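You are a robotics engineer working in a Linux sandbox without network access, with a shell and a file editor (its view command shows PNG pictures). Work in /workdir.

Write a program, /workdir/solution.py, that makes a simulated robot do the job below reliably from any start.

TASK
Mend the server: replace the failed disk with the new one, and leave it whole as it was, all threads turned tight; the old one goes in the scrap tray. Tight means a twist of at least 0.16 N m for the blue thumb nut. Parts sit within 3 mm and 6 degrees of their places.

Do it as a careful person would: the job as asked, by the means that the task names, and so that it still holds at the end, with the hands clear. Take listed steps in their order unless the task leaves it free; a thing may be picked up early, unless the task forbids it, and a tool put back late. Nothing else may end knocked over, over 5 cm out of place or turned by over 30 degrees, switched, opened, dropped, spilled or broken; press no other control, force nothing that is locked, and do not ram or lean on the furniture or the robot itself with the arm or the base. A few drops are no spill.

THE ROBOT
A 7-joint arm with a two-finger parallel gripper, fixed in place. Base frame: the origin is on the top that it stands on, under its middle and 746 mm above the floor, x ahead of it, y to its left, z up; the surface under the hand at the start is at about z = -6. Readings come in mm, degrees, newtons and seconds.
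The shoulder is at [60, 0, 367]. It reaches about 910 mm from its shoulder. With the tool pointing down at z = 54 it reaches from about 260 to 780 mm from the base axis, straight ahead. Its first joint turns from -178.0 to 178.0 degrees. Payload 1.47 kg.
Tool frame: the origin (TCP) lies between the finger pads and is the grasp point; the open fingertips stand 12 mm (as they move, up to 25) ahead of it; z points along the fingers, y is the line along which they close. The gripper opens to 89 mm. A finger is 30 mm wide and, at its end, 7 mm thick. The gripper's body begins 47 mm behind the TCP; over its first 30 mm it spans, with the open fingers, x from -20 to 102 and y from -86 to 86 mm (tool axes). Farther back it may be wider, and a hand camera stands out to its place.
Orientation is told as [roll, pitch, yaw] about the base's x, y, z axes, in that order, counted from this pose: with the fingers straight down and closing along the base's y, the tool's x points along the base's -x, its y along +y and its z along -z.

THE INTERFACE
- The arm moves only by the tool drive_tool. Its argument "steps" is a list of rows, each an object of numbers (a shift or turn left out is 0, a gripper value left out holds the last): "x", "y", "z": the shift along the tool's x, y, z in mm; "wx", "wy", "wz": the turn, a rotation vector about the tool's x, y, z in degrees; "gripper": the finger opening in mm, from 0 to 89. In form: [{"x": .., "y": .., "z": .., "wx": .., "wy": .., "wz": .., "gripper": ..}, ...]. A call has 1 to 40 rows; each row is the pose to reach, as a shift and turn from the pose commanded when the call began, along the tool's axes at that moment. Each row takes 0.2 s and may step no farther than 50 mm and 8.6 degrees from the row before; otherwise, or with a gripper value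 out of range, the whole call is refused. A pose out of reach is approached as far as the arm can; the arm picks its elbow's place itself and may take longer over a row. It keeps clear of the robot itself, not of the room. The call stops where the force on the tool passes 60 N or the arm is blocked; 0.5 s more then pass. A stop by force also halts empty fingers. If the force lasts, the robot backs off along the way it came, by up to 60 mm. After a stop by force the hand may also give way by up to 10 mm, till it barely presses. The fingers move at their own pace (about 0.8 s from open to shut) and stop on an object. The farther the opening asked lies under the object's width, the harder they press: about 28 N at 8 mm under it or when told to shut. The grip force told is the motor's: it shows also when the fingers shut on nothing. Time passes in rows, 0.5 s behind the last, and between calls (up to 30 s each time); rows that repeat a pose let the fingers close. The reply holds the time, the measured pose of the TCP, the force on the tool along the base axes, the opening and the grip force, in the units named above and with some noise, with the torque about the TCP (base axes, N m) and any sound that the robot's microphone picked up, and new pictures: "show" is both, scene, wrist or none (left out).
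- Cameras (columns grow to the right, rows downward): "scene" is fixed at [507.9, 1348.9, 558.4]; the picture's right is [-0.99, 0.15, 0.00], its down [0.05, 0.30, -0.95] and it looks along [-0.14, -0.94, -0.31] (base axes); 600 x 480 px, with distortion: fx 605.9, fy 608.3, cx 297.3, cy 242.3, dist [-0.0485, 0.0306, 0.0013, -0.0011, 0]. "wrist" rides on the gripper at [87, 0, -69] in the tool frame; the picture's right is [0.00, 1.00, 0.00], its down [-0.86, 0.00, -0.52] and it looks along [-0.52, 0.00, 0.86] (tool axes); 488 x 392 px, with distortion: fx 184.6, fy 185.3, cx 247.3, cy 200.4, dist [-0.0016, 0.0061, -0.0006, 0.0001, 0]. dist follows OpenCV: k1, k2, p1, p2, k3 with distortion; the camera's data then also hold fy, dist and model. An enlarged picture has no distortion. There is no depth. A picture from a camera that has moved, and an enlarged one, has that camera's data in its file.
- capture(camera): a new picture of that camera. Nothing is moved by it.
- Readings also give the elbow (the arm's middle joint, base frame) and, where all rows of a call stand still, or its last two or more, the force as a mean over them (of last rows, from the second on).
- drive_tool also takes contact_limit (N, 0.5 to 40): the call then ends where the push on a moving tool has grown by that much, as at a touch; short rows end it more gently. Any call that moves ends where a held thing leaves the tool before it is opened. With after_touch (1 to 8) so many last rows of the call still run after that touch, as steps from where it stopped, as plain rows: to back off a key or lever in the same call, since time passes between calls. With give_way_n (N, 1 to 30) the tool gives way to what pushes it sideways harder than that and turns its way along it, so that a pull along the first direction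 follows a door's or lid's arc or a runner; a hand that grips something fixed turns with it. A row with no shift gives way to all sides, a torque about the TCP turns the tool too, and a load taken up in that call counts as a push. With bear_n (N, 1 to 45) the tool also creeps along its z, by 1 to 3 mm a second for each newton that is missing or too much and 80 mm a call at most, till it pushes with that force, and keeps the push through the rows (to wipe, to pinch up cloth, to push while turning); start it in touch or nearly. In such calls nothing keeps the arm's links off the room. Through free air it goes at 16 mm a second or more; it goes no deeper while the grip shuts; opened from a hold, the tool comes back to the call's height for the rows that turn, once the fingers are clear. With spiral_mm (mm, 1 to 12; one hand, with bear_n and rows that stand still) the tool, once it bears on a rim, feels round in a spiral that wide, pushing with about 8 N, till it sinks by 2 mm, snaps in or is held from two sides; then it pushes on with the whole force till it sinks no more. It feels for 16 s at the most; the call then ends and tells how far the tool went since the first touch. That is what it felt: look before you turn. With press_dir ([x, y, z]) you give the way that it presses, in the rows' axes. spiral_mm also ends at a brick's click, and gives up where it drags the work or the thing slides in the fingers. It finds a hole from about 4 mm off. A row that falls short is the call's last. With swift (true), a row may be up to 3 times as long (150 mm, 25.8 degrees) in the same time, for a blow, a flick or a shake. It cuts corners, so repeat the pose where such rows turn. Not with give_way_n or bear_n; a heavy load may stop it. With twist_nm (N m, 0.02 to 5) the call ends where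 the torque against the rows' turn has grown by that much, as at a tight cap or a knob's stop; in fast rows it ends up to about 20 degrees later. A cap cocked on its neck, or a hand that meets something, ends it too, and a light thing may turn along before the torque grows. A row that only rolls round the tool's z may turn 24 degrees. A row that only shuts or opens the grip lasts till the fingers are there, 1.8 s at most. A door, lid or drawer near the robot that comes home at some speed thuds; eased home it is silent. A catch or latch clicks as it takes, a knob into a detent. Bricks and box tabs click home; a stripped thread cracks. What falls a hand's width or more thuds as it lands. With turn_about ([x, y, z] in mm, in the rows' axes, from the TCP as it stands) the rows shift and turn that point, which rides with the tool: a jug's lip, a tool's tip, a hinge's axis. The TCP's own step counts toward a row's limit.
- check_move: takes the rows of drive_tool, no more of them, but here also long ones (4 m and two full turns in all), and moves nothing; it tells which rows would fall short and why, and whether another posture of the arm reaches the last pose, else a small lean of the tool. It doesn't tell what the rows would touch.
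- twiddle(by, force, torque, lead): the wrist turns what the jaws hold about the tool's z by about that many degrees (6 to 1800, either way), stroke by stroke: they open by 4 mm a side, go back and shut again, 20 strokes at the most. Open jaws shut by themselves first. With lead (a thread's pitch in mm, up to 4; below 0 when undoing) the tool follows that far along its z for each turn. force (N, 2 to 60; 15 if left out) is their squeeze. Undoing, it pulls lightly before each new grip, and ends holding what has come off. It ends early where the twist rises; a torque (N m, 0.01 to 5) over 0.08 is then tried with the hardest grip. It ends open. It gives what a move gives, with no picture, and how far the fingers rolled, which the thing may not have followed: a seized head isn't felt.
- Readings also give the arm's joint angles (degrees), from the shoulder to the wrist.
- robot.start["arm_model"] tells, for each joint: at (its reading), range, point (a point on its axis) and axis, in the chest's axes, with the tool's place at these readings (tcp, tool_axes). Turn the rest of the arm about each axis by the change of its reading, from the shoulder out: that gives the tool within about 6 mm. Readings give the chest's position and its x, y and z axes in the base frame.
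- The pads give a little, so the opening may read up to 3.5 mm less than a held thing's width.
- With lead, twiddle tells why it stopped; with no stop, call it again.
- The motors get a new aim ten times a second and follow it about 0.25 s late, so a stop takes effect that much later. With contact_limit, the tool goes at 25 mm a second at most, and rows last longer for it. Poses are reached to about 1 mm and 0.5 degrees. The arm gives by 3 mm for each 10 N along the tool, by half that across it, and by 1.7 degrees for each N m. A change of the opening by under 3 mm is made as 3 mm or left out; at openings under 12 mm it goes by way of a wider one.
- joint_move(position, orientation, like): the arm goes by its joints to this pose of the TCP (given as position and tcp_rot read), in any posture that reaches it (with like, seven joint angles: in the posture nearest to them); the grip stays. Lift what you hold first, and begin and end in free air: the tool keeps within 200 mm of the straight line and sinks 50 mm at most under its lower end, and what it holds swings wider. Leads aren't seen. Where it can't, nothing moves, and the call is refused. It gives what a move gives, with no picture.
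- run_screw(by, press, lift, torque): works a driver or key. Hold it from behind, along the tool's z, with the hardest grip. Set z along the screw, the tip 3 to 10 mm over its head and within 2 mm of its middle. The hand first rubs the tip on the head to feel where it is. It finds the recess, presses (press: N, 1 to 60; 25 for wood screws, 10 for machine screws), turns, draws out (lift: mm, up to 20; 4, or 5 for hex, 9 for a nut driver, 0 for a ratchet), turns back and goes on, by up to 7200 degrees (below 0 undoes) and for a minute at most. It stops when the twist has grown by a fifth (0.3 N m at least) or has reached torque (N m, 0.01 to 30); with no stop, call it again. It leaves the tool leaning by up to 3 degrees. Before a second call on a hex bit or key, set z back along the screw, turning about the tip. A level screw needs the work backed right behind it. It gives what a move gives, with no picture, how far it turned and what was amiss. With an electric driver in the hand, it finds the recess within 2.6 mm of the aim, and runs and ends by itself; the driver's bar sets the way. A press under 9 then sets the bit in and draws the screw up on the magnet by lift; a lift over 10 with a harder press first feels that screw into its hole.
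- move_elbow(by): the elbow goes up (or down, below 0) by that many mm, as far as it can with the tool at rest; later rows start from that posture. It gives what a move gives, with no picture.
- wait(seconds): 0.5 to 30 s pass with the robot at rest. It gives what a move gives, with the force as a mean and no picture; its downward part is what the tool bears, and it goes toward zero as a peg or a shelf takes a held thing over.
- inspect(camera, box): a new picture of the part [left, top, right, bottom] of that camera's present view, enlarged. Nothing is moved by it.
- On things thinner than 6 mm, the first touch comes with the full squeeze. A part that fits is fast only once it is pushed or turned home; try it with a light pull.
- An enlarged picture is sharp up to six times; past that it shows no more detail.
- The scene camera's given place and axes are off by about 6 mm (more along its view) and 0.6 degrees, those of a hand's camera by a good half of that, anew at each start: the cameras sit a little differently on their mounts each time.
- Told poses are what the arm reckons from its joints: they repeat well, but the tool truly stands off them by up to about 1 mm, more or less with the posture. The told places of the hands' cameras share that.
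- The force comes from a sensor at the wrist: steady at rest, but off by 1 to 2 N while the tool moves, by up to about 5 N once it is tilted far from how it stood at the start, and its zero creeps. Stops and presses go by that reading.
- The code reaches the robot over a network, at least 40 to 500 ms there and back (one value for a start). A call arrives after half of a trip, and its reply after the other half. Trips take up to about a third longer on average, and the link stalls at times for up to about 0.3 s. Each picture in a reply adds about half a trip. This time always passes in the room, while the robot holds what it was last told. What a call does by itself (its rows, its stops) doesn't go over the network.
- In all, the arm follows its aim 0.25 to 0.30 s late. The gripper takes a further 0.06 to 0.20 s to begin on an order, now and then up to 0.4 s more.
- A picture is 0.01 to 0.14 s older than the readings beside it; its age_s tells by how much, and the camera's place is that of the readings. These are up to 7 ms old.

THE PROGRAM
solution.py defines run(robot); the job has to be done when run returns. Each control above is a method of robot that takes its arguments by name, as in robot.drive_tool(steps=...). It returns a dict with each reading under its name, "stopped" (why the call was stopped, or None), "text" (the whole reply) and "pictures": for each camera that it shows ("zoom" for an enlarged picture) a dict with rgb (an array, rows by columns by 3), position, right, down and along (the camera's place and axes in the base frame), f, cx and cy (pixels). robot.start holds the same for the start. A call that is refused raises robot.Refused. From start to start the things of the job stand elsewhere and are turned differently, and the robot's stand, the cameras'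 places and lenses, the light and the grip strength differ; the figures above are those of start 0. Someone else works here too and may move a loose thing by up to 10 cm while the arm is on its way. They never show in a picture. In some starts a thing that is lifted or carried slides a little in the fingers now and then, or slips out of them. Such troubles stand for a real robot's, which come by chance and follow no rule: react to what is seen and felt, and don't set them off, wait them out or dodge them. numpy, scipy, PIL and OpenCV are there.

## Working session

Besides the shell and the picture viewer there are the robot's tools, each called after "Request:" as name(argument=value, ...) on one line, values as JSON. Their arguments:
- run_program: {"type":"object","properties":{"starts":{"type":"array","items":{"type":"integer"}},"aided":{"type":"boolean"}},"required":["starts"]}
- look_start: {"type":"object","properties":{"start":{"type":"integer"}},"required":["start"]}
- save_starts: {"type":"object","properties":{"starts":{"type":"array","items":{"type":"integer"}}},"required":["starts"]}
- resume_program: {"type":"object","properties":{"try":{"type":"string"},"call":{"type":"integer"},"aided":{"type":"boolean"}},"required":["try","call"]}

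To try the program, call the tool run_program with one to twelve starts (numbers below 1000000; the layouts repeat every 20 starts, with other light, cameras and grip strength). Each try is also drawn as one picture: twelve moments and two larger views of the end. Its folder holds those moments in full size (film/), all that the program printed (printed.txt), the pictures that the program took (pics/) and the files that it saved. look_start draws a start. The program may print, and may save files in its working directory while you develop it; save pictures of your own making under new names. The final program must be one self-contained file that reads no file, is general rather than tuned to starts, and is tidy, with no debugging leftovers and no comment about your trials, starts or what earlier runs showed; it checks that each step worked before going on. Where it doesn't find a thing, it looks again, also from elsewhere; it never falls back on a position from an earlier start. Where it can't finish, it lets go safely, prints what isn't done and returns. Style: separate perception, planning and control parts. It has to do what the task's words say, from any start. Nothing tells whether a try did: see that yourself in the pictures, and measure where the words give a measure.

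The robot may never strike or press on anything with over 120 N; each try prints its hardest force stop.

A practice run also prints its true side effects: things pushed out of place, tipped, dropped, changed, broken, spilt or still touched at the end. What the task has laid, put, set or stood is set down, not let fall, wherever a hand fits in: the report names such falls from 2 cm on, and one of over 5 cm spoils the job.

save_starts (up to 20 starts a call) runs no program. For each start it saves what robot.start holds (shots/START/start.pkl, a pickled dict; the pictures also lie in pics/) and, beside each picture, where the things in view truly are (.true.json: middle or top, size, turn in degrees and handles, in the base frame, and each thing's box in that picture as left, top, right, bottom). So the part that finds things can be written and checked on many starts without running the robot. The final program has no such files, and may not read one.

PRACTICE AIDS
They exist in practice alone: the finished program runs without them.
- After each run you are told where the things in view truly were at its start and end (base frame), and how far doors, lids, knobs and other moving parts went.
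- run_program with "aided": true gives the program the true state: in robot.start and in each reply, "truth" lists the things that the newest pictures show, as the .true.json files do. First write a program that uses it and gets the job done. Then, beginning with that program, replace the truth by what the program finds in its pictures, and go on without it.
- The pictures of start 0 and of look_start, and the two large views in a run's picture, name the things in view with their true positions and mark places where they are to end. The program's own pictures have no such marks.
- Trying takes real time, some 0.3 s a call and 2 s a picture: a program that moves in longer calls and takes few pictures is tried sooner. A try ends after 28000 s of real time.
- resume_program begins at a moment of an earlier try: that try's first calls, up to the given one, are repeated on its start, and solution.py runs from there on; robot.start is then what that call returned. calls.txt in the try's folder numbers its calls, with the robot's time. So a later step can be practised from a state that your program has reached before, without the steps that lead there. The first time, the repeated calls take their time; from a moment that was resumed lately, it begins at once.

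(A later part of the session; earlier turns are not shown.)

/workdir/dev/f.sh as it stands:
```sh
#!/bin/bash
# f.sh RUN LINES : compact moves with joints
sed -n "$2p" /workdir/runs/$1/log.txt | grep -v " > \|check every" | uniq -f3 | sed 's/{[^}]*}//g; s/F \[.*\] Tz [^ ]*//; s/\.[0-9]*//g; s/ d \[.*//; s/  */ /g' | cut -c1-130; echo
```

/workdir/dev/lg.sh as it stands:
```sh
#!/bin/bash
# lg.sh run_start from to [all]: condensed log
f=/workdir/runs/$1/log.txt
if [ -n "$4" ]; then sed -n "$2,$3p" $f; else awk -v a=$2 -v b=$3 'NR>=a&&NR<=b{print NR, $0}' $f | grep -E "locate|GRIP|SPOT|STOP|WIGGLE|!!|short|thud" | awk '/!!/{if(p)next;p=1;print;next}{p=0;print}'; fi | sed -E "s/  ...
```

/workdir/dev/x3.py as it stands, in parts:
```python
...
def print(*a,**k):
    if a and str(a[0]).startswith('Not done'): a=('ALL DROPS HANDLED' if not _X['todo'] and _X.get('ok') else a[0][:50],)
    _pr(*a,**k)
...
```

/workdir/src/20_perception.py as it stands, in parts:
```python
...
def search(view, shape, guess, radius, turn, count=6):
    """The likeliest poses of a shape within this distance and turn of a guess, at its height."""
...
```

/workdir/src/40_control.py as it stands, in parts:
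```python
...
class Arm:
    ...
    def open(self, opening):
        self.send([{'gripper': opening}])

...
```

```bash
cd /workdir; sed -n '347,378p;449,461p' runs/034_start44/log.txt | sed 's/  */ /g' | cut -c1-200
```

```text
 474.3 locate_held v060 new disk sup 0.89 at [ 11.8 -1.2 175.7 0.2 0.5] d [-0.05 -0.03 -0.08 -0. 0.02 -0.06] 0.0s
 475.2 send 1 {'z': 7.9} -> [ 11.9 -0.2 275.4 0.3 179. ] F [0.1, 0.1, -1.3] Tz -0.01 g 70.1 j -55 3 14 122 -2 56 17 
 479.0 send 16 {'x': 0.4, 'y': -0.7, 'z': 79.9} {'contact_limit': 6} -> [ 11.9 -0.4 195.7 0.3 179. ] F [0.3, 0.4, -1.2] Tz -0.01 g 70.1 j -54 11 12 127 -4 43 19 
 479.8 send 1 {'y': -0.4} -> [ 12.1 -0.3 195.5 0.3 179.6] F [0.3, 0.5, -1.2] Tz -0.01 g 70.1 j -54 10 13 127 -4 43 19 
 482.1 send 8 {'z': 9.0} {'contact_limit': 5} -> [ 11.7 0. 186.6 0.3 179.6] F [0.4, 0.4, -1.4] Tz -0.01 g 70.1 j -54 11 12 128 -4 41 19 
 486.7 send 20 {'x': 0.3, 'y': -0.5, 'z': 57.6} {'contact_limit': 5} -> [ 11.7 0.2 128.8 0.3 179.5] F [0.4, 0.2, -1.2] Tz -0.01 g 70.1 j -56 19 13 129 -8 33 22 
 488.8 send 8 {'z': 10.5} {'contact_limit': 5} -> [ 11.7 0.4 121.8 0.3 179.5] F [0.0, 0.5, 0.3] Tz -0.02 g 70.1 j -55 20 13 129 -9 32 23 STOP 8: touch 
 489.6 send 1 {'z': 1.5} -> [ 11.8 0.4 121.8 0.2 179.5] F [-0.5, 1.1, 2.8] Tz -0.05 g 70.1 j -55 20 13 129 -9 32 23 
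 490.4 send 1 {'z': 1.5} -> [ 12. 0.4 121.7 0.1 179.5] F [-2.0, 2.6, 7.2] Tz -0.12 g 70.1 j -55 20 13 129 -9 32 23 
 491.2 send 1 {'z': 1.5} -> [ 12. 0.5 121.7 0. 179.4] F [-2.9, 3.2, 9.6] Tz -0.12 g 70.1 j -55 20 13 129 -9 32 23 
 492.0 send 1 {'z': 1.5} -> [ 12. 0.5 121.7 0. 179.4] F [-3.7, 4.2, 11.9] Tz -0.13 g 70.1 j -55 20 13 128 -9 32 23 
 492.8 send 1 {'z': 1.5} -> [ 12.2 0.6 121.6 0.1 179.4] F [-5.2, 5.5, 16.0] Tz -0.11 g 70.1 j -55 20 13 129 -9 32 23 
 493.6 send 1 {'z': 1.5} -> [ 12.3 0.7 121.6 0.1 179.4] F [-6.5, 6.8, 18.6] Tz -0.08 g 70.1 j -55 20 13 129 -9 32 23 
 494.4 send 1 {'z': 1.5} -> [ 12.3 0.7 121.4 0.2 179.6] F [-8.2, 8.1, 22.8] Tz -0.08 g 70.1 j -55 20 13 129 -9 32 23 
 495.2 send 1 {'z': 1.5} -> [ 13. 0.5 120.7 0.2 179.6] F [-8.3, 7.8, 23.3] Tz -0.07 g 70.1 j -55 21 13 129 -9 32 23 
 496.1 send 1 {'z': 1.5} -> [ 13.4 0.6 119.8 0.2 179.6] F [-6.9, 6.5, 23.6] Tz -0.05 g 70.1 j -55 21 13 129 -9 31 23 
 496.9 send 1 {'z': 1.5} -> [ 13.8 0.6 118.3 0.2 179.6] F [-6.3, 5.9, 23.1] Tz -0.07 g 70.1 j -55 21 13 129 -9 31 23 
 497.7 send 1 {'z': 1.5} -> [ 14.3 0.5 117.7 0.1 179.6] F [-6.8, 5.2, 23.5] Tz -0.03 g 70.1 j -55 21 12 129 -10 31 23 
 498.5 send 1 {'z': 1.5} -> [ 14.9 0.5 115.2 0.1 179.6] F [-6.2, 4.1, 22.6] Tz -0.03 g 70.1 j -55 22 12 128 -10 31 24 
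 499.3 send 1 {'z': 1.5} -> [ 15.2 0.3 114.5 0.1 179.6] F [-5.9, 4.9, 23.9] Tz -0.06 g 70.1 j -55 22 12 128 -10 30 23 
 500.1 send 1 {'z': 1.5} -> [ 15.1 0.5 113.8 0.1 179.6] F [-5.9, 4.1, 24.3] Tz -0.04 g 70.1 j -55 22 12 128 -10 30 23 
 501.1 send 2 {'x': 3.4, 'z': -13.0, 'wy': 0.6} -> [ 15.1 0.5 114.1 0.1 179.5] F [-0.1, 0.6, 0.9] Tz 0.0 g 70.1 j -54 22 12 128 -10 30 23 
 501.1 > let_go
 502.1 send 1 {'gripper': 80.0} -> [ 15. 0.5 114. 0.1 179.5] F [0.1, 0.4, 0.0] Tz -0.01 g 80.3 j -54 22 12 128 -10 30 23 
 504.0 send 6 {'z': -25.0} {'contact_limit': 8} -> [ 15.2 0.5 139.2 0.1 179.5] F [0.4, 0.4, -0.2] Tz -0.01 g 80.3 j -55 18 13 128 -8 34 22 
 505.2 send 3 {'z': -35.0} -> [ 14.6 1. 173.8 0.1 179.5] F [0.0, 0.5, -0.3] Tz -0.01 g 80.3 j -55 13 14 128 -6 39 21 
 505.2 > check_seated new disk
 505.2 > find server
 506.4 send 3 {'x': 0.3, 'z': -39.3} -> [ 15.4 0.7 213.6 0.1 179.5] F [0.2, 0.4, 0.0] Tz -0.01 g 80.3 j -55 9 14 126 -4 45 19 
 507.6 send 3 {'x': -14.3, 'y': 0.6, 'z': -31.2, 'wy': -0.5} -> [ 0.3 0.2 244.4 0.1 179.9] F [0.4, 0.0, -0.1] Tz -0.01 g 80.3 j -55 3 14 127 -1 50 18 
 507.6 locate_among v061 server sup 0.90 at [ 0.3 -0.1 -0.1 0. 0. ] d [ 0.29 -0.07 -0.07 0.02 -0.02 0.03] 0.3s
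 507.6 locate_among v062 new disk sup 0.84 at [11.2 0.4 14. -0.1 0.1] d [-0.81 0.39 -0.01 -0.01 0.07 -0.06] 0.6s
 604.4 send 7 {'x': -1.2, 'y': -0.5, 'z': 18.1} {'contact_limit': 5} -> [ 0.3 0.7 155.8 -0.5 179.8] F [0.2, 0.3, -0.4] Tz -0.01 g 24.0 j -51 13 9 131 -3 36 20 
 606.4 send 8 {'z': 10.5} {'contact_limit': 5} -> [ 0.9 0.6 151.5 -0.5 179.8] F [0.1, 0.4, 0.6] Tz -0.02 g 24.0 j -50 14 9 131 -4 35 20 STOP 7: touch 
 611.0 send 1 {'WIGGLE': 1.0} -> [ 0.1 0.8 151.4 -0.3 179.9] F [0.6, 0.6, 2.5] Tz -0.01 g 24.0 j -50 14 8 131 -4 34 20 
 611.0 
 611.0 > let_go
 612.2 send 1 {'gripper': 36.0} -> [ 0. 0.7 150.4 -0.3 179.5] F [0.2, 0.6, 0.0] Tz -0.02 g 36.0 j -50 14 9 131 -3 35 19 
 614.1 send 6 {'z': -25.0} {'contact_limit': 8} -> [ 0.4 0.4 175.2 -0.3 179.6] F [0.2, 0.5, -0.1] Tz -0.02 g 36.0 j -50 11 9 130 -2 39 19 
 615.3 send 3 {'z': -35.0} -> [ 0.5 0.5 209.7 -0.3 179.5] F [0.2, 0.7, 0.1] Tz -0.02 g 36.0 j -50 7 9 129 -2 44 18 
 615.3 > check_seated clamp bar
 615.3 > find server
 616.5 send 3 {'x': 0.6, 'y': 0.5, 'z': -32.9, 'wy': -0.3} -> [ 1.9 0. 243. -0.3 179.6] F [0.2, 0.5, 0.4] Tz -0.02 g 36.0 j -50 4 8 126 -1 50 18 
 616.5 locate_among v071 server sup 0.90 at [ 0.2 -0.2 0.1 -0. 0.1] d [ 0.16 -0.15 0.12 -0.05 0.02 -0.02] 0.2s
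 616.5 locate_among v072 clamp bar sup 0.98 at [ -0.6 0.6 121.8 0.3 0.1] d [-0.62 0.63 -0.23 -0. -0.12 0.29] 0.2s
```

```bash
cd /workdir; dev/lg.sh 034_start44 470 620 | cut -c1-170; ls runs/034_start44 | head -20; cat runs/034_start44/printed.txt | tail -20
```

```text
471 619 GRIP fan deck w48 plain at [0 0 25] z [0 -0 -1] x [1 0 0] [0 -192 -5 -0 0]
473 626 among v075 fan deck sup 0.98 at [0 -192 -6 -0 0] 0.3s
477 630 among v076 fan deck sup 0.97 at [0 -192 -6 -0 0] 0.3s
485 637 held v077 fan deck sup 0.95 at [0 -192 40 0 0] 0.0s
491 643 held v078 fan deck sup 0.93 at [-0 0 175 0 0] 0.0s
496 651 send 8 {z: 10.5} {cl: 5} -> [0 0 157 -0 179] F [0, 0, 0] g 48 j -50 13 8 131 -3 36 20 STOP 8: touch 
504 656 among v079 server sup 0.90 at [0 -0 -0 -0 0] 0.3s
505 656 among v080 fan deck sup 0.94 at [0 0 131 0 0] 0.2s
508 656 among v081 server sup 0.91 at [-0 0 -0 -0 0] 0.2s
513 659 among v082 hood sup 0.99 at [-210 13 1 0 0] 0.4s
515 659 GRIP hood w14 plain at [0 0 90] z [0 -0 -1] x [1 0 0] [-210 13 1 0 0]
518 665 among v083 hood sup 0.99 at [-210 13 1 0 0] 0.4s
521 668 among v084 hood sup 0.99 at [-210 13 1 0 0] 0.4s
529 675 held v085 hood sup 0.99 at [-210 13 41 0 0] 0.1s
535 681 held v086 hood sup 1.00 at [-0 0 176 0 0] 0.0s
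543 693 send 8 {z: 10.5} {cl: 5} -> [1 0 175 -0 179] F [0, 0, -1] g 14 j -47 11 6 131 -2 38 18 STOP 6: touch 
544 697 send 1 {WIGGLE: 1.0} -> [0 0 175 -0 179] F [0, 0, 3] g 14 j -47 10 6 131 -2 37 18 
546 699 send 5 {x: -0, z: 6, wy: -0.4} {cl: 5} -> [0 0 175 -0 179] F [0, 0, 1] g 14 j -47 11 6 131 -2 38 18 STOP 4: touch 
547 703 send 1 {WIGGLE: 1.0} -> [0 1 175 -0 179] F [0, 0, 2] g 14 j -47 11 5 131 -2 38 19 
549 705 send 5 {x: -0, y: 1, z: 6.7} {cl: 5} -> [0 1 175 -0 179] F [0, 0, -0] g 14 j -47 11 5 131 -2 38 19 STOP 4: touch 
550 709 send 1 {WIGGLE: 1.0} -> [0 0 175 -0 179] F [0, -0, 2] g 14 j -47 11 5 131 -1 38 18 
554 711 held v087 hood sup 0.99 at [-0 1 104 -0 0] 0.0s
559 718 send 7 {z: 10.5} {cl: 5} -> [1 0 175 0 179] F [0, 0, 0] g 14 j -46 10 5 131 -2 38 18 STOP 6: touch 
560 722 send 1 {WIGGLE: 1.0} -> [0 0 175 -0 179] F [0, 0, 1] g 14 j -46 10 4 131 -1 37 18 
562 723 send 5 {y: 0, z: 6.7} {cl: 5} -> [0 0 175 -0 179] F [0, 0, -0] g 14 j -46 10 4 131 -2 37 18 STOP 3: touch 
563 728 send 1 {WIGGLE: 1.0} -> [0 0 175 -0 179] F [-0, 0, 1] g 14 j -46 10 4 131 -1 38 18 
565 729 send 5 {z: 6.8} {cl: 5} -> [0 0 175 -0 179] F [0, 0, -0] g 14 j -46 11 4 131 -1 38 18 STOP 3: touch 
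566 734 send 1 {WIGGLE: 1.0} -> [0 0 175 -0 179] F [0, 0, 2] g 14 j -45 10 4 131 -2 38 18 
570 735 held v088 hood sup 0.98 at [0 0 104 0 0] 0.0s
575 740 send 8 {z: 9.0} {cl: 5} -> [1 0 188 -0 179] F [0, -0, -1] g 14 j -45 9 4 130 -1 40 18 STOP 6: touch 
576 745 send 1 {WIGGLE: 1.0} -> [1 0 177 -0 179] F [-4, 5, 5] g 14 j -45 10 3 131 -2 38 19 
578 746 send 6 {x: -1, y: 0, z: 8, wx: 0.3} {cl: 5} -> [1 0 177 -0 179] F [-2, 2, 1] g 14 j -45 10 3 131 -2 38 19 STOP 3: touch 
579 751 send 1 {WIGGLE: 1.0} -> [1 0 177 -0 179] F [-3, 3, 3] g 14 j -44 10 3 131 -1 38 18 
581 752 send 6 {x: -1, z: 8.7} {cl: 5} -> [1 0 177 -0 179] F [0, 0, -0] g 14 j -44 10 3 131 -1 38 18 STOP 3: touch 
582 756 send 1 {WIGGLE: 1.0} -> [1 0 177 -0 179] F [-2, 3, 1] g 14 j -44 10 3 131 -1 38 18 
584 758 send 6 {x: -1, z: 8.8} {cl: 5} -> [1 0 177 -0 179] F [0, 0, 0] g 14 j -44 10 3 131 -1 38 18 STOP 4: touch 
585 762 send 1 {WIGGLE: 1.0} -> [2 0 175 -0 179] F [-3, 3, 2] g 14 j -44 11 2 130 -1 39 18 
589 764 held v089 hood sup 0.99 at [1 0 105 0 0] 0.0s
592 767 send 8 {z: 9.0} {cl: 5} -> [-1 -0 189 -0 179] F [0, 0, -1] g 14 j -44 8 2 131 -1 40 18 STOP 6: touch 
593 772 send 1 {WIGGLE: 1.0} -> [-0 0 177 -0 179] F [2, -2, 1] g 14 j -44 10 2 132 -1 38 18 
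595 773 send 6 {x: 0, z: 8.9} {cl: 5} -> [-0 0 177 -0 179] F [0, -0, 1] g 14 j -43 10 2 131 -1 38 18 STOP 3: touch 
596 778 send 1 {WIGGLE: 1.0} -> [-0 0 175 0 178] F [0, -2, 2] g 14 j -43 10 2 132 -2 37 18 
598 779 send 5 {x: 0, z: 6, wy: -0.6} {cl: 5} -> [-0 0 175 -0 179] F [1, -2, 1] g 14 j -43 10 2 132 -1 37 18 STOP 3: touch 
599 784 send 1 {WIGGLE: 1.0} -> [-0 0 175 -0 179] F [1, -2, 2] g 14 j -43 10 2 131 -1 38 18 
601 785 send 5 {x: 0, y: 0, z: 6.8} {cl: 5} -> [-0 0 175 -0 179] F [2, -3, -0] g 14 j -43 10 2 132 -1 37 18 STOP 3: touch 
602 790 send 1 {WIGGLE: 1.0} -> [-0 0 175 -0 179] F [0, -1, 4] g 14 j -43 10 1 131 -1 38 18 
604 791 send 4 {z: -19.7} {cl: 8} -> [-0 -0 177 -0 179] F [2, -3, -0] g 14 j -43 10 1 131 0 38 17 STOP 3: touch 
606 791 held v090 hood sup 0.98 at [-1 -0 88 0 0] 0.0s
607 792 send 3 {x: 1, y: -2, z: -13.7} {cl: 6} -> [-0 -0 179 -0 179] F [2, -3, -1] g 14 j -43 10 1 131 -1 38 18 STOP 3: touch 
608 792 !! lower_into Trouble(the hood met something over its seat)
615 800 held v091 hood sup 1.00 at [-1 0 173 -0 0] 0.0s
619 800 SPOT hood [-210 13 1 0 0]
calls.txt
film
film.png
fits.pkl
log.txt
pics
printed.txt
solution.py
v001.png
v002.png
v003.png
v004.png
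v005.png
v006.png
v007.png
v008.png
v009.png
v010.png
v011.png
v012.png
Trouble: the hood met something over its seat.
Trouble: the hood does not go down to its seat.
Trouble: the hood does not go down to its seat.
Trouble: stopped in row 7: the held thing left the tool.
Trouble: the hood does not go down to its seat.
Not done: put back the hood; tighten the second thumb nut; tighten the first thumb nut; check that the second thumb nut is still tight.
t 1546.8
```

```bash
cd /workdir
cp -r src /tmp/src_ctx8
cat dev/debug.py; cat > dev/snap.py <<'E'
import re,glob,sys,numpy as np
for f in sorted(sum([glob.glob(f'/workdir/runs/{r}_*/log.txt') for r in sys.argv[1:]],[])):
    L=open(f).read().split('\n')
    F=[(np.array(eval(re.search(r'F (\[.*?\])',l).group(1))),re.search(r'-> \[\s*(.*?)\]',l).group(1).split()[2],'snap' in l) for l in L if "send 1 {'z': 1.5}" in l]
    if F:
        k=max(range(len(F)),key=lambda i:F[i][0][2])
        print(f.split('/')[-2],len(F),'max',F[k][0][2],'lat',round(np.hypot(*F[k][0][:2]),1),'z',F[0][1],F[-1][1],F[-1][2],end=' | ')
E
python3 dev/snap.py 021 022 028 034
```

```text
# ---------------------------------------------------------------- dev only
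import pickle as _pk, time as _tm, traceback as _tb
np.set_printoptions(suppress=True, precision=2, linewidth=200)
_G = dict(job=None, n=0, depth=0, rec=[])
def _log(*a):
    j=_G['job']; t=j.arm.reply['time_s'] if j else 0
    with open('log.txt','a') as f: print(f'{t:7.1f}',*a,file=f)
def _rel(p):
    j=_G['job']; c=j.server.place if j and j.server.place is not None else np.eye(4)
    q=inverse(c)@p; return np.r_[q[:3,3].round(1),wrap(heading(q)).round(1),lean(q).round(1)]
def _wrap(cls,name,after=None,before=None):
    f=getattr(cls,name)
    def g(self,*a,**k):
        if before: before(self,*a,**k)
        try: r=f(self,*a,**k)
        except Exception as e:
            if after: after(self,repr(e),*a,**k)
            raise
        if after: after(self,r,*a,**k)
        return r
    setattr(cls,name,g)
def _sent(s,r,rows,**k):
    q=s.reply; _log('    send',len(rows),{a:round(float(b),1) for a,b in rows[-1].items() if abs(b)>.3},k or '','->',_rel(s.tool),'F',q['force'],'Tz',q['torque'][2],'g',q['grip_width'],'j',*[round(a) for a in q['joint angles']],(q['stopped'] or '').replace('stopped in row','STOP').replace('the force on the tool changed by as much as was asked','touch').replace('the torque grew by the amount asked','twist').split(';')[0][:70],q.get('heard',''))
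_wrap(Arm,'send',_sent)
_wrap(Arm,'wiggle',lambda s,r,*a:(_sent(s,r,[{'WIGGLE':1}]),_log('   ',r or '',s.reply['text'].split('chest axes')[-1][60:300].replace('\n','|'))))
_wrap(Arm,'untwist',lambda s,r,*a:_sent(s,r,[{'UNTWIST':1}]))
_wrap(Job,'__init__',lambda s,r,*a:_G.update(job=s))
for _n in [n for n in vars(Job) if not n.startswith('_') and n not in('things','level','seat_of','note_server','view_of','camera_for','ceiling','tool_for','steps','attempt','travel','roll_back','vantage_points','landmark','parts','holds','blocks','goes_well','note','ground','over_server','is_seated','height_over','turns_undone','resting_places','sight','sink','straighten','sight_mounted','obstacles','looks_of','look_down_on','haunts','overhead','stays','free_spot','choose_grip','gets_to')]:
    _wrap(Job,_n,lambda s,r,*a,_n=_n,**k:_log(' !!',_n,r) if isinstance(r,str) else None,lambda s,*a,_n=_n,**k:_log(' >',_n,*[x.name for x in a if isinstance(x,Thing)]))
def _gd(g): return f"w{g.width} {'plain' if g.plain else 'OTHER'} at {g.tool[:3,3].round()} z {g.tool[:3,2].round(2)} x {g.tool[:3,0].round(2)}"
_wrap(Job,'choose_grip',lambda s,r,p,*a:_log('  GRIP',p.name,r if not isinstance(r,Grip) else _gd(r),_rel(p.place)))
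_wrap(Job,'free_spot',lambda s,r,*a:_log('  SPOT',s.held.name,r if isinstance(r,str) else _rel(r)))
def _reach(self,*stops):
    t=self.robot.check_move(steps=self.rows(self.route(stops,200))); _log('check',t['text'][:200].replace('\n','|')); return 'every row is in reach' in t['text']
_reach0=Arm.reaches; Arm.reaches=_reach
def _enl(self,camera,box):
    r=self.robot.inspect(camera=camera,box=[int(e) for e in box]); p=r['pictures']['zoom']; _G['n']+=1; _G['truth']=r.get('truth')
    cv2.imwrite(f"v{_G['n']:03d}.png",p['rgb'][:,:,::-1]); p=dict(p); p['n']=_G['n']; return p
Cameras.enlarge=_enl
def _vi(s,r,picture,*a,**k): s.meta={a:b for a,b in picture.items() if a!='rgb'}
_wrap(View,'__init__',_vi)
def _name(shape):
    j=_G['job']
    for t in [j.server,j.mat,j.tray,j.hood,j.fan,j.bar,j.old,j.new]+j.nuts+j.good:
        if t.shape is shape: return t.name
    return 'hood' if shape.aliases else 'stud'
def _fitlog(fn):
    f=globals()[fn]
    def g(view,*a,**k):
        _G['depth']+=1; t=_tm.time()
        try: r=f(view,*a,**k)
        finally: _G['depth']-=1
        if fn=='locate_anywhere':
            nm=_name(a[0]); _log('   ',fn,f"v{view[0].meta['n']:03d}",nm,'sup %.2f'%r.support,'at',_rel(r.pose@pose(*a[0].middle())),'%.1fs'%(_tm.time()-t))
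            with open('hunts.pkl','ab') as o: _pk.dump(dict(name=nm,scatter=_G['scatter'],pose=r.pose,support=r.support,truth=_G.get('truth'),server=_G['job'].server.place,places={t.name:t.place for t in _G['job'].things()+[_G['job'].mat]},
                views=[dict(meta=v.meta,camera=v.camera,screens=[(s.solids,p) for s,p in v.screens if s is not a[0]]) for v in view]),o)
        elif not _G['depth']:
            nm=_name(a[0]) if isinstance(a[0],Shape) else 'hood'; rest=a[1:] if isinstance(a[0],Shape) else a
            _log('   ',fn,f"v{view.meta['n']:03d}",nm,'sup %.2f'%r.support,'at',_rel(r.pose),'d',offset(rest[0][0] if isinstance(rest[0],list) else rest[0],r.pose),'%.1fs'%(_tm.time()-t))
            rec=dict(fn=fn,meta=view.meta,camera=view.camera,name=nm,args=rest,kw=k,pose=r.pose,support=r.support,server=_G['job'].server.place,held=getattr(_G['job'].held,'name',None),truth=_G.get('truth'),
                screens=[(s.solids,p) for s,p in view.screens if s is not a[0]])
            with open('fits.pkl','ab') as o: _pk.dump(rec,o)
        return r
    globals()[fn]=g
for _n in ('locate','locate_hood','locate_held','locate_among','locate_anywhere'):
    if _n in globals(): _fitlog(_n)
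_sc=scatter
def scatter(shape,*a,**k):
    _G['scatter']=(a,k); return _sc(shape,*a,**k)
_cal=calibrate
def calibrate(*a):
    r=_cal(*a); _log('calibrate',offset(np.eye(4),r[0]),offset(np.eye(4),upright(r[1])),lean(r[1]),r[2]); return r
_run=run
def run(robot):
    try: _run(robot)
    except Exception: _log(_tb.format_exc()); print(_tb.format_exc()[-600:])
    _log('end'); print('t',_G['job'].arm.reply['time_s'])
021_start10 2 max 5.5 lat 2.9 z 121.4 120.5 True | 021_start11 4 max 11.6 lat 7.3 z 122.1 120.8 True | 021_start12 3 max 13.1 lat 10.0 z 121.6 120.5 True | 021_start13 7 max 18.5 lat 8.8 z 122.2 120.9 True | 021_start14 8 max 24.2 lat 12.6 z 122.2 120.5 True | 021_start15 5 max 14.6 lat 6.6 z 122.1 120.6 True | 021_start16 3 max 8.2 lat 3.8 z 121.9 120.6 True | 021_start17 3 max 9.2 lat 5.2 z 122.1 120.9 True | 021_start18 8 max 24.3 lat 11.4 z 121.7 120.5 True | 021_start19 5 max 16.0 lat 8.3 z 122. 120.7 True | 021_start5 2 max 4.5 lat 2.0 z 122. 120.7 True | 022_start20 4 max 13.2 lat 8.2 z 121.3 120.1 True | 022_start21 7 max 19.6 lat 11.8 z 121.8 120.4 True | 022_start22 2 max 5.6 lat 3.7 z 121.3 120.4 True | 022_start24 3 max 9.2 lat 4.8 z 121.7 120.6 True | 022_start25 2 max 5.3 lat 8.2 z 121.4 120.1 True | 022_start26 8 max 23.9 lat 9.5 z 120.8 118.6 True | 022_start27 9 max 28.5 lat 13.9 z 121.8 120.4 True | 022_start28 8 max 22.0 lat 9.6 z 122.2 120.3 True | 022_start29 3 max 8.1 lat 3.0 z 121.2 120.2 True | 022_start31 9 max 26.5 lat 11.9 z 122.3 121. True | 028_start31 11 max 27.9 lat 14.9 z 121.8 117.3 True | 028_start33 3 max 8.2 lat 6.8 z 120.9 120. True | 028_start34 2 max 7.4 lat 6.1 z 134.1 132.8 True | 028_start35 10 max 30.6 lat 14.5 z 125.9 124.6 True | 028_start36 8 max 22.7 lat 13.4 z 121.9 119.7 True | 028_start39 7 max 22.8 lat 11.4 z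 126.5 125.2 True | 028_start40 4 max 11.8 lat 6.0 z 121. 119.8 True | 028_start42 3 max 7.6 lat 7.5 z 121.3 119.9 True | 034_start43 3 max 8.0 lat 4.3 z 121.8 120.3 True | 034_start44 14 max 24.3 lat 7.2 z 121.8 113.8 False | 034_start46 2 max 5.6 lat 4.6 z 120.5 119.6 True | 034_start47 5 max 15.1 lat 7.8 z 122. 120.7 True | 034_start48 3 max 8.9 lat 6.7 z 121.4 120.2 True | 034_start49 3 max 8.4 lat 2.5 z 121.6 120.5 True | 034_start51 9 max 22.0 lat 9.0 z 121.8 117.2 True | 034_start53 7 max 14.3 lat 12.5 z 122.6 120.3 True | 034_start54 3 max 7.6 lat 4.1 z 122. 120.8 True | 
```

```bash
cd /workdir; grep -n "blocked" runs/034_start47/log.txt | cut -c1-60; dev/f.sh 034_start47 705,750; cat runs/034_start47/printed.txt; grep -n blocked runs/034_start47/calls.txt | cut -c1-250
```

```text
727:  966.0     send 40 {'x': -0.8, 'y': 0.6, 'z': -198.4} {
728:  966.0  !! reach_for Trouble('stopped in row 17: the ar
729:  966.0  !! run_down Trouble('stopped in row 17: the arm
730:  966.0  !! screw_on Trouble('stopped in row 17: the arm
733:  970.2     send 7 {'z': -30.0} {'contact_limit': 10} ->
734:  971.5     send 33 {'x': 33.1, 'y': -13.0, 'z': 1.7, 'w
 934 send 1 -> [-58 0 174 124 179] g 23 j 8 10 -63 139 15 37 -109 
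 935 send 1 -> [-58 0 174 123 179] g 33 j 8 10 -63 139 15 37 -109 
 940 send 20 -> [ -1 -0 283 22 179] g 33 j 1 4 -61 121 5 57 -4 
 942 send 1 -> [ -1 -0 283 22 179] g 33 j -52 2 -6 122 0 56 0 
 943 send 5 -> [ -0 0 243 -0 179] g 33 j -51 6 -7 124 1 50 22 
 943 locate_among v114 hood sup 1 at [-0 -0 83 -0 0]
 943 locate_among v115 first thumb nut sup 0 at [-57 0 147 0 0]
 943 locate_among v116 hood sup 1 at [ 0 0 84 -0 0]
 943 locate_among v117 second thumb nut sup 1 at [ 58 -1 165 -180 179]
 948 send 11 -> [ 0 0 505 0 179] g 33 j -50 0 -9 86 0 93 23 
 955 send 31 -> [ 41 -0 505 -111 51] g 33 j 1 50 -52 124 69 -86 87 
 958 send 13 -> [ 58 -1 505 -155 0] g 33 j -28 102 -88 72 100 -95 44 
 959 send 4 -> [ 58 -1 575 -155 0] g 33 j -27 96 -92 76 96 -90 46 
 960 send 1 -> [ 57 -0 575 -155 0] g 33 j -26 96 -91 77 96 -90 46 
 962 send 4 -> [ 57 -1 505 -155 0] g 33 j -28 102 -89 72 102 -94 44 
 966 send 40 -> [ 54 1 443 -155 1] g 33 j -33 115 -101 61 117 -94 36 STOP 17: the arm was blocked (forearm on something outside) 
 966 !! reach_for Trouble('stopped in row 17: the arm was blocked (forearm on something outside)')
 968 send 1 -> [ 54 1 443 -155 1] g 41 j -33 114 -101 61 117 -94 36 
 970 send 7 -> [ 51 3 443 -155 2] g 41 j -34 115 -104 59 119 -95 34 STOP 4: the arm was blocked (forearm on something outside) 
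 971 send 33 -> [ 51 2 443 -153 3] g 41 j -36 115 -105 58 118 -96 36 STOP 4: the arm was blocked (forearm on something outside) 
 976 send 1 -> [ -0 0 443 22 179] g 41 j -35 -2 -23 100 -1 82 1 
 978 send 6 -> [ -0 1 243 0 179] g 41 j -35 6 -24 124 4 50 20 
 978 locate_among v118 hood sup 0 at [ 0 -0 83 -0 0 ]
 978 locate_among v119 second thumb nut sup 0 at [ 58 -0 148 -0 0]
 984 send 21 -> [ 58 -0 224 155 179] g 33 j -52 17 -10 113 4 51 -139 
 984 locate_among v120 second thumb nut sup 0 at [ 57 -1 148 155 0]
 986 send 6 -> [ 56 -1 199 155 179] g 33 j -52 19 -10 115 5 47 -139 
 987 send 1 -> [ 57 -0 200 155 179] g 33 j -52 19 -10 115 5 46 -139 
 987 send 1 -> [ 57 -1 200 156 179] g 33 j -52 19 -10 115 4 47 -139 
 987 locate_among v121 second thumb nut sup 1 at [ 57 -1 148 155 0]
 990 send 9 -> [ 57 -1 175 156 179] g 33 j -52 21 -10 116 5 43 -140 

Trouble: stopped in row 17: the arm was blocked (forearm on something outside).
Trouble: stopped in row 4: the arm was blocked (forearm on something outside).
Trouble: stopped in row 4: the arm was blocked (forearm on something outside).
The server is mended.
t 1007.4
```

```bash
cd /workdir; cat src/20_perception.py
```

```text
# ======================================================================================
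# Perception: pictures in, poses out
# ======================================================================================

# Middle hue, how far the hue may be off, and least saturation.
COLOURS = {'blue': (213, 26, 0.3), 'yellow': (50, 18, 0.5), 'red': (-2, 24, 0.36),
           'green': (135, 50, 0.14), 'deep green': (130, 35, 0.32)}

# How far a thing may be from where it is expected: shifts and turns in its own axes.
RESTING = (6, 6, 0.3, 0.1, 0.1, 6)
LOOSE = (6, 6, 5, 3, 3, 6)
TUMBLED = (3, 3, 3, 1, 1, 1)
UNKNOWN = (9, 9, 9, 9, 9, 9)
ON_STUD = (0.3, 0.3, 3, 0.3, 0.3, 0.1)
GRIPPED = (2, 0.5, 2, 0.3, 2, 0.5)
GRIPPED_ROUND = (1, 0.5, 0.7, 0.3, 1, 0.1)

LIKELY = 0.45                                # the support of a fit that is worth a closer look
CONFIRMED = 0.62                             # the least support that is believed from several sides
FOUND = 0.68                                 # the same from one side
PLAIN = 0.88                                 # the support that leaves no doubt

Fit = namedtuple('Fit', 'pose support')      # support: share of the edges that were found
Match = namedtuple('Match', 'points normals pixels weights scale')


def colour_mask(rgb, colour):
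    """Which of these pixels have the named colour."""
    if colour.startswith('not '):
        return ~colour_mask(rgb, colour[4:])
    hsv = cv2.cvtColor(np.asarray(rgb, np.float32).reshape(1, -1, 3) / 255, cv2.COLOR_RGB2HSV)
    hue, saturation, value = np.moveaxis(hsv.reshape(np.shape(rgb)), -1, 0)
    if colour in ('grey', 'black'):
        return ((saturation < 0.38) | (value < 0.1)) & ((value < 0.33) | (colour == 'grey'))
    middle, spread, least = COLOURS[colour]
    return (abs(wrap(hue - middle)) < spread) & (saturation > least) & (value > 0.07)


class View:
    """A picture with its camera; `screens` are the (shape, pose) of what may be in the way."""

    def __init__(self, picture, mount=np.eye(4), screens=()):
        self.rgb = cv2.GaussianBlur(np.asarray(picture['rgb'], np.float32), (0, 0), 0.9)
        self.focal = picture['f']
        self.centre = np.array([picture['cx'], picture['cy']]) - 0.5
        self.told = pose(*picture['position'])
        axes = np.array([picture['right'], picture['down'], picture['along']]).T
        self.told[:3, :3] = Rotation.from_matrix(axes).as_matrix()
        self.camera = self.told @ mount
        self.screens = list(screens)

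    def pixels(self, local):
        """Where points given in the camera's frame show."""
        return self.centre + self.focal * local[..., :2] / np.maximum(local[..., 2:], 1.0)

    def project(self, points):
        return self.pixels(carry(inverse(self.camera), points))

    def on_level(self, pixels, z):
        """The points at this height that show at these pixels."""
        flat = (np.atleast_2d(pixels) - self.centre) / self.focal
        rays = np.c_[flat, np.ones(len(flat))] @ self.camera[:3, :3].T
        eye = self.camera[:3, 3]
        return eye + rays * (z - eye[2]) / np.minimum(rays[:, 2:], -1e-3)

    def holds(self, pixels):
        return ((pixels > 2) & (pixels < np.array(self.rgb.shape[1::-1]) - 3)).all(-1)

    def sample(self, pixels, image=None):
        """The picture's values (or those of an image like it) at a table of pixels."""
        pixels = np.asarray(pixels, np.float32)
        border = cv2.BORDER_REPLICATE if image is None else cv2.BORDER_CONSTANT
        return cv2.remap(self.rgb if image is None else image, pixels, None, cv2.INTER_LINEAR,
                         borderMode=border)

    def shows(self, shape, place, points):
        """Which points of a shape are in the picture and not hidden."""
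        eye, world = self.camera[:3, 3], carry(place, points)
        seen = self.holds(self.project(world)) & ~shape.hides(points, carry(inverse(place), eye), -0.15)
        lifted = world + 3 * unit(eye - world)       # clear of whatever the thing lies on
        for other, where in self.screens:
            if other is not shape:
                back = inverse(where)
                seen &= ~other.hides(carry(back, lifted), carry(back, eye), 0.8)
        return seen

    def grain(self, blur):
        """The way that edges run at each pixel, as cosine and sine of twice their angle."""
        across, down = (cv2.Sobel(self.rgb, -1, *order) / (8 * (self.rgb.mean(2, keepdims=True) + 40))
                        for order in ((1, 0), (0, 1)))
        power = (across ** 2 + down ** 2).sum(2, keepdims=True)
        field = np.dstack([(across ** 2 - down ** 2).sum(2), (2 * across * down).sum(2)])
        field = cv2.GaussianBlur(field / (power + 0.03 ** 2), (0, 0), blur) * max(1.0, blur / 1.5)
        return field / np.maximum(1, np.linalg.norm(field, axis=2, keepdims=True))

    def visible_edges(self, shape, place):
        edges = shape.edges_from(carry(inverse(place), self.camera[:3, 3]))
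        return edges[self.shows(shape, place, edges[:, :3])]

    def trace(self, edges, place):
        """Pixels, inward normals and pixels per mm of a shape's edges."""
        frame = inverse(self.camera) @ place
        local = carry(frame, edges[:, :3])
        pixels = self.pixels(local)
        along = unit(self.pixels(carry(frame, edges[:, :3] + 0.1 * edges[:, 3:6])) - pixels)
        inward = self.pixels(carry(frame, edges[:, :3] + 0.1 * edges[:, 6:9])) - pixels
        normals = along[:, ::-1] * (1, -1)
        normals[(normals * inward).sum(1) < 0] *= -1
        return pixels, normals, self.focal / np.maximum(local[:, 2], 1.0)


def match_edges(view, edges, place, reach):
    """For each edge point, the likeliest edge in the picture within about `reach` mm across it."""
    pixels, normals, scale = view.trace(edges, place)
    span = np.maximum(reach * scale, 1.5)
    steps = np.arange(-int(span.max()) - 3, int(span.max()) + 4)
    line = pixels[:, None] + steps[:, None] * normals[:, None]
    aside = (normals[:, ::-1] * (1, -1))[:, None]
    profile = np.mean([view.sample(line + k * aside) for k in (-1.5, 0, 1.5)], axis=0)
    slope = np.gradient(profile, axis=1) / (profile.mean((1, 2), keepdims=True) + 40)
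    change = edges[:, None, 9:]
    strength = np.where(change.any(2), (slope * change).sum(2), np.linalg.norm(slope, axis=2)).clip(0)
    left, middle, right = strength[:, :-2], strength[:, 1:-1], strength[:, 2:]
    at = steps[1:-1] + (0.5 * (right - left) / np.maximum(2 * middle - left - right, 1e-9)).clip(-1, 1)
    sharp = np.linalg.norm(slope - cv2.blur(slope, (13, 1)), axis=2)[:, 1:-1] > 0.012    # unlike a shadow's
    clear = ((middle >= left) & (middle > right) & (middle > 0.018) & sharp) * middle / (middle + 0.05)
    merit = clear * (1 - (at / (1.3 * span[:, None])) ** 2).clip(0)
    best = np.arange(len(edges)), merit.argmax(1)
    weights = clear[best] * (merit[best] > 0)
    return Match(edges[:, :3], normals, pixels + at[best][:, None] * normals, weights, scale)


def misfit(view, match, frame):
    """How far (mm) each edge lies from its match, with the shape at `frame` before the camera."""
    return ((view.pixels(carry(frame, match.points)) - match.pixels) * match.normals).sum(1) / match.scale


def worth(pixels, scale):
    """How much each edge point counts: those that crowd on one spot of a picture share it."""
    cells = pixels // (3 * np.median(scale)) @ (1, 1e4)
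    _, which, crowd = np.unique(cells, return_inverse=True, return_counts=True)
    return 1 / crowd[which]


def refine(views, shape, guess, slack, reach=2.5):
    """Fit a shape's edges to pictures.  `slack` tells how far the guess may be off, for the
    three shifts and three turns in the shape's own axes."""
    def errors(place):
        return np.concatenate([misfit(view, match, inverse(view.camera) @ place) for view, match in matches])

    place, stiffness = guess, np.diag(1 / np.square([*slack[:5], slack[5] if shape.period else 0.01]))
    for width in (reach, reach, 0.6 * reach, 1.0, 0.7, 0.6):
        visible = [(view, view.visible_edges(shape, place)) for view in views]
        matches = [(view, match_edges(view, edges, place, width)) for view, edges in visible if len(edges) >= 12]
        if not matches:
            return Fit(guess, 0.0)
        clearness = np.concatenate([match.weights for _, match in matches])
        width = max(width, 1.2 / np.median(matches[0][1].scale))
        for _ in range(3):
            error = errors(place)
            slopes = np.array([errors(place @ step) - error for step in NUDGES]).T / NUDGE
            weights = clearness / (1 + (error / (0.4 * width)) ** 2) * 1500 / len(error)
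            pull = slopes.T @ (weights * error) + stiffness @ offset(guess, place)
            place = place @ pose(*-np.linalg.solve(slopes.T * weights @ slopes + stiffness, pull))
    found = (clearness > 0) & (abs(errors(place)) < 0.8 * width)
    return Fit(place, np.average(found, weights=np.concatenate([worth(m.pixels, m.scale) for _, m in matches])))


NUDGE = 0.01
NUDGES = [pose(*step) for step in NUDGE * np.eye(6)]


def colour_share(view, shape, place):
    """The share of a shape's visible spots that have their colour."""
    hits = []
    for colour, points in shape.spots:
        points = points[view.shows(shape, place, points)]
        if len(points):
            hits.extend(colour_mask(view.sample(view.project(carry(place, points))[None]), colour)[0])
    return np.mean(hits) if hits else 1.0


def search(view, shape, guess, radius, turn, count=6):
    """The likeliest poses of a shape within this distance and turn of a guess, at its height."""
    low, high = shape.bounds()
    scale = view.focal / np.linalg.norm(carry(guess, (0, 0, high[2])) - view.camera[:3, 3])
    step = max(min(radius / 12, 2.0), 1.2 / scale)
    grain = view.grain(0.7 * step * scale)
    masks = {colour: colour_mask(view.rgb, colour).astype(np.float32) for colour, _ in shape.spots}
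    turn = min(turn, shape.period / 2)
    angles = np.linspace(-turn, turn, 1 + 2 * int(np.radians(turn) * max(high[:2]) / (1.5 * step) + 0.5))
    tiles = int(np.ceil(radius / 40))
    centres = (2 * np.arange(tiles) + 1 - tiles) * radius / tiles
    fine = np.arange(-radius / tiles, radius / tiles, step)
    shifts = np.array([(x, y, 0) for x, y in product(fine, fine)])
    moved = (shifts @ view.camera[:3, :3])[:, None].astype(np.float32)
    ranked = []
    for x, y, angle in product(centres, centres, angles):
        place = pose(*guess[:3, 3] + (x, y, 0), rz=angle) @ pose(*-guess[:3, 3]) @ guess
        frame = inverse(view.camera) @ place
        tint = sum(view.sample(view.pixels(carry(frame, points) + moved), masks[colour]).mean(1)
                   for colour, points in shape.spots) / max(len(shape.spots), 1)
        if tiles > 1 and shape.spots and tint.max() < 0.2:
            continue
        eye = inverse(frame)[:3, 3]
        edges = shape.edges_from(eye)
        edges = edges[~shape.hides(edges[:, :3], eye, -0.15)]
        edges = edges[np.linspace(0, len(edges) - 1, min(len(edges), 110)).astype(int)]
        normals = view.trace(edges, place)[1]
        doubled = np.c_[normals[:, 0] ** 2 - normals[:, 1] ** 2, 2 * normals[:, 0] * normals[:, 1]]
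        met = view.sample(view.pixels(carry(frame, edges[:, :3]).astype(np.float32) + moved), grain)
        score = met.reshape(len(shifts), -1) @ doubled.ravel() / len(edges) + 0.4 * tint
        ranked += [(score[k], pose(*shifts[k]) @ place) for k in np.argsort(-score)[:12]]
    chosen = []
    for _, place in sorted(ranked, key=lambda entry: -entry[0]):
        if all(np.linalg.norm(carry(place, low) - carry(other, low)) > 2.5 * step for other in chosen):
            chosen.append(place)
            if len(chosen) == count:
                break
    return chosen


def best_of(fits):
    return max(fits, key=lambda fit: fit.support)


def unless_beaten(fit, rivals, by):
    return best_of([fit] + [rival for rival in rivals if rival.support > fit.support + by])


def locate(view, shape, guess, slack, radius=8, turn=6):
    """The best fit of a shape near a guess.  The wider the search, the more its colour counts."""
    def fitted(start):
        place, support = refine([view], shape, start, slack)
        return Fit(place, support * min(1.0, (0.4 if radius > 12 else 0.8) + colour_share(view, shape, place)))

    fit = best_of(map(fitted, [guess] + (search(view, shape, guess, radius, turn) if radius else [])))
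    return unless_beaten(fit, [fitted(fit.pose @ alias) for alias in shape.aliases], by=0.04)


def locate_among(view, shape, guesses, slack, radius, turn):
    """The best fit near any of the guesses; one that lies askew to them has to be clearly better."""
    fit = best_of(locate(view, shape, guess, slack, radius, turn) for guess in guesses)
    return fit if fit.support >= PLAIN else unless_beaten(fit, [locate(view, shape, fit.pose, LOOSE)], by=0.1)


def likeness(view, shape, places, blur):
    """How well a picture, blurred by so many mm, shows a shape at each of many poses."""
    def spread(points):
        """Rays and pixels of points at each pose, and whether they face the camera."""
        local = turns @ points.T.astype(np.float32) + shifts
        rays = local[:, :2] / np.maximum(local[:, 2:], 1)
        pixels = rays.transpose(0, 2, 1) * np.float32(view.focal) + view.centre.astype(np.float32)
        return rays, pixels, np.array([~shape.hides(points, middle + 400 * way, -0.15) for way in ways])[nearest]

    frames, middle = (inverse(view.camera) @ places).astype(np.float32), shape.middle()
    turns, shifts = frames[:, :3, :3], frames[:, :3, 3:]
    ways = unit(np.array([way for way in product((-3, -1, 0, 1, 3), repeat=3) if 3 in np.abs(way)]))
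    nearest = (np.einsum('nij,ni->nj', turns, turns @ middle + shifts[..., 0]) @ ways.T).argmin(1)
    sigma = max(0.7 * blur * view.focal / np.median(abs(shifts[:, 2])), 0.5)

    count = int(min(len(shape.edges), 60 + 300 / blur ** 2))
    edges = shape.edges[np.linspace(0, len(shape.edges) - 1, count).astype(int)].astype(np.float32)
    rays, pixels, facing = spread(edges[:, :3])
    along = turns @ edges[:, 3:6].T
    across, down = (along[:, :2] - rays * along[:, 2:]).transpose(1, 0, 2)
    length = np.hypot(across, down) + 1e-6
    grain = view.sample(pixels, view.grain(sigma))
    met = (grain[..., 0] * (down ** 2 - across ** 2) - grain[..., 1] * 2 * across * down) / length
    shares = edges[:, 3:6] ** 2
    weights = facing * (shares @ (1 / (shares.mean(0) + 0.05)))      # edges along x, y and z count alike
    score = (met * weights).sum(1) / ((length * weights).sum(1) + count / 2)

    hits, spots = 0, 1
    for colour, points in shape.spots:
        _, pixels, facing = spread(points)
        mask = cv2.GaussianBlur(colour_mask(view.rgb, colour).astype(np.float32), (0, 0), sigma)
        hits, spots = hits + (view.sample(pixels, mask) * facing).sum(1), spots + facing.sum(1)
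    return score + 0.4 * hits / spots


def sift(views, shape, places, count=20):
    """The likeliest few poses, found by thinning out many and shaking the rest ever more finely."""
    def scores(places, blur):
        seen = np.any([view.shows(Shape(), np.eye(4), (places @ middle)[:, :3, 3]) for view in views], axis=0)
        return seen * np.concatenate([sum(likeness(view, shape, some, blur) for view in views)
                                      for some in np.array_split(places, len(places) // 30000 + 1)])

    random, middle, brood = np.random.default_rng(0), pose(*shape.middle()), 12
    score = scores(places, 7)
    for blur, keep in zip(np.geomspace(7, 1, 14), np.geomspace(4800, 120, 14).astype(int)):
        steps = random.normal(0, 0.6 * blur, (keep * brood, 6)) * random.integers(0, 2, (keep * brood, 6))
        steps[::brood] = 0
        places = places[np.argsort(-score)[:keep]].repeat(brood, 0) @ middle @ poses(steps) @ inverse(middle)
        score = scores(places, blur).reshape(keep, brood)
        places, score = places[brood * np.arange(keep) + score.argmax(1)], score.max(1)
    chosen, corners = [], shape.bounds()
    for place in places[np.argsort(-score)]:
        if all(abs(carry(place, corners) - carry(other, corners)).max() > 6 for other in chosen):
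            chosen.append(place)
    return chosen[:count]


def locate_anywhere(views, shape, guess, places):
    """The best fit of a shape to several pictures, out of a guess and a great many other poses."""
    def weighed(start):
        place = refine(views, shape, start, UNKNOWN, 4).pose
        traces = [view.trace(np.vstack([shape.edges[0], view.visible_edges(shape, place)]), place) for view in views]
        counts = [worth(pixels, scale).sum() for pixels, _, scale in traces]
        supports = [refine([view], shape, place, TUMBLED, 1.5).support * min(1, 0.5 + colour_share(view, shape, place))
                    for view in views]
        support = np.average(supports, weights=counts) * min(1, np.mean(counts) / (0.18 * len(shape.edges)))
        return (support - 0.45) * np.sqrt(sum(counts)), Fit(place, support)

    def best(starts):
        return max(map(weighed, starts), key=lambda entry: entry[0])[1]

    place = best([guess] + sift(views, shape, places)).pose
    return best([place] + [place @ alias for alias in shape.aliases])


def calibrate(views, shape, places):
    """How the hand camera truly sits on its mount, from views of one thing that stood still.
    Gives the correction, the thing's pose and the misfit that is left (mm)."""
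    matches = [match_edges(view, view.visible_edges(shape, place), place, 0.6)
               for view, place in zip(views, places)]

    def errors(change):
        mount, place = pose(*change[:6]), places[-1] @ pose(*change[6:])
        return np.concatenate([misfit(view, match, inverse(view.told @ mount) @ place) * np.sqrt(match.weights)
                               for view, match in zip(views, matches)] + [change[:3] / 8, change[3:6]])

    best = least_squares(errors, np.zeros(12))
    return pose(*best.x[:6]), places[-1] @ pose(*best.x[6:]), np.std(best.fun)


def spot_server(view):
    """Poses of the server that pairs of blue nuts over a green mat suggest, likeliest first."""
    count, _, stats, centres = cv2.connectedComponentsWithStats(colour_mask(view.rgb, 'blue').astype(np.uint8))
    eye, height = view.camera[:3, 3], NUT_SEAT + 10
    blobs = []
    for k in range(1, count):
        point = view.on_level(centres[k], height)[0]
        size = np.sqrt(stats[k, cv2.CC_STAT_AREA]) * ((point - eye) @ view.camera[:3, 2]) / view.focal
        if 9 < size < 36:
            blobs.append((point, size))
    around = np.array([(x, y, 0) for x in range(-200, 201, 40) for y in (-100, -70, 70, 100)])
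    ranked = []
    for (one, size), (other, other_size) in combinations(blobs, 2):
        apart = abs(np.linalg.norm(one - other) - (STUDS[1] - STUDS[0]))
        place = pose(*(one + other)[:2] / 2, rz=bearing(one - other))
        if apart < 35 and 300 < np.hypot(*place[:2, 3]) < 760:
            green = colour_mask(view.sample(view.project(carry(place, around))[None]), 'green').mean()
            if green > 0.25:
                ranked.append((apart / 20 + abs(size - other_size) / 8 - 3 * green, place))
    return [place for _, place in sorted(ranked, key=lambda entry: entry[0])]


def locate_hood(view, server):
    """The hood of a roughly known server, while neither its height nor the camera is sure."""
    shape, slack = hood_shape(), (9, 9, 9, 1, 1, 4)
    fit = best_of(locate(view, shape, server @ pose(z=HOOD_SEAT + rise), slack, 16, 5) for rise in range(-20, 21, 8))
    return locate(view, shape, fit.pose, slack)


def locate_held(view, shape, guess, tool):
    """The fit of a shape between the fingers, where it may have slid or swivelled."""
    slack = GRIPPED if shape.period else GRIPPED_ROUND
    fit = refine([view], shape, guess, slack)
    if fit.support >= PLAIN:
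        return fit
    pivot, turns = tool @ pose(z=15), (-10, -5, 0, 5, 10) if shape.period else [0]
    starts = [pivot @ pose(x, 0, z, ry=turn) @ inverse(pivot) @ guess
              for x, z, turn in product((-5, 0, 5), (-3, 0, 3, 6, 9), turns)]
    starts += [guess @ alias for alias in shape.aliases if shape.period]
    best = best_of(refine([view], shape, start, GRIPPED) for start in starts)
    return refine([view], shape, best.pose, GRIPPED) if best.support > fit.support + 0.05 else fit


def clutter(view, points):
    """Which of these points of a plain top are unlike the rest in colour or brightness."""
    rgb = view.sample(view.project(points)[None])[0] + 10
    seen = view.shows(Shape(), np.eye(4), points)
    ratio = np.log(rgb / np.median(rgb[seen] if seen.any() else rgb, axis=0))
    return seen & ((abs(ratio.mean(1)) > 0.8) | (np.ptp(ratio, axis=1) > 0.35))


def failed_slots(view, server):
    """The slots whose disk has a red cap."""
    shares = [colour_share(view, disk_shape('red'), server @ pose(x, 0, DISK_SEAT)) for x in SLOTS]
    return [x for x, share in zip(SLOTS, shares) if share > max(0.3, 0.6 * max(shares))]
```

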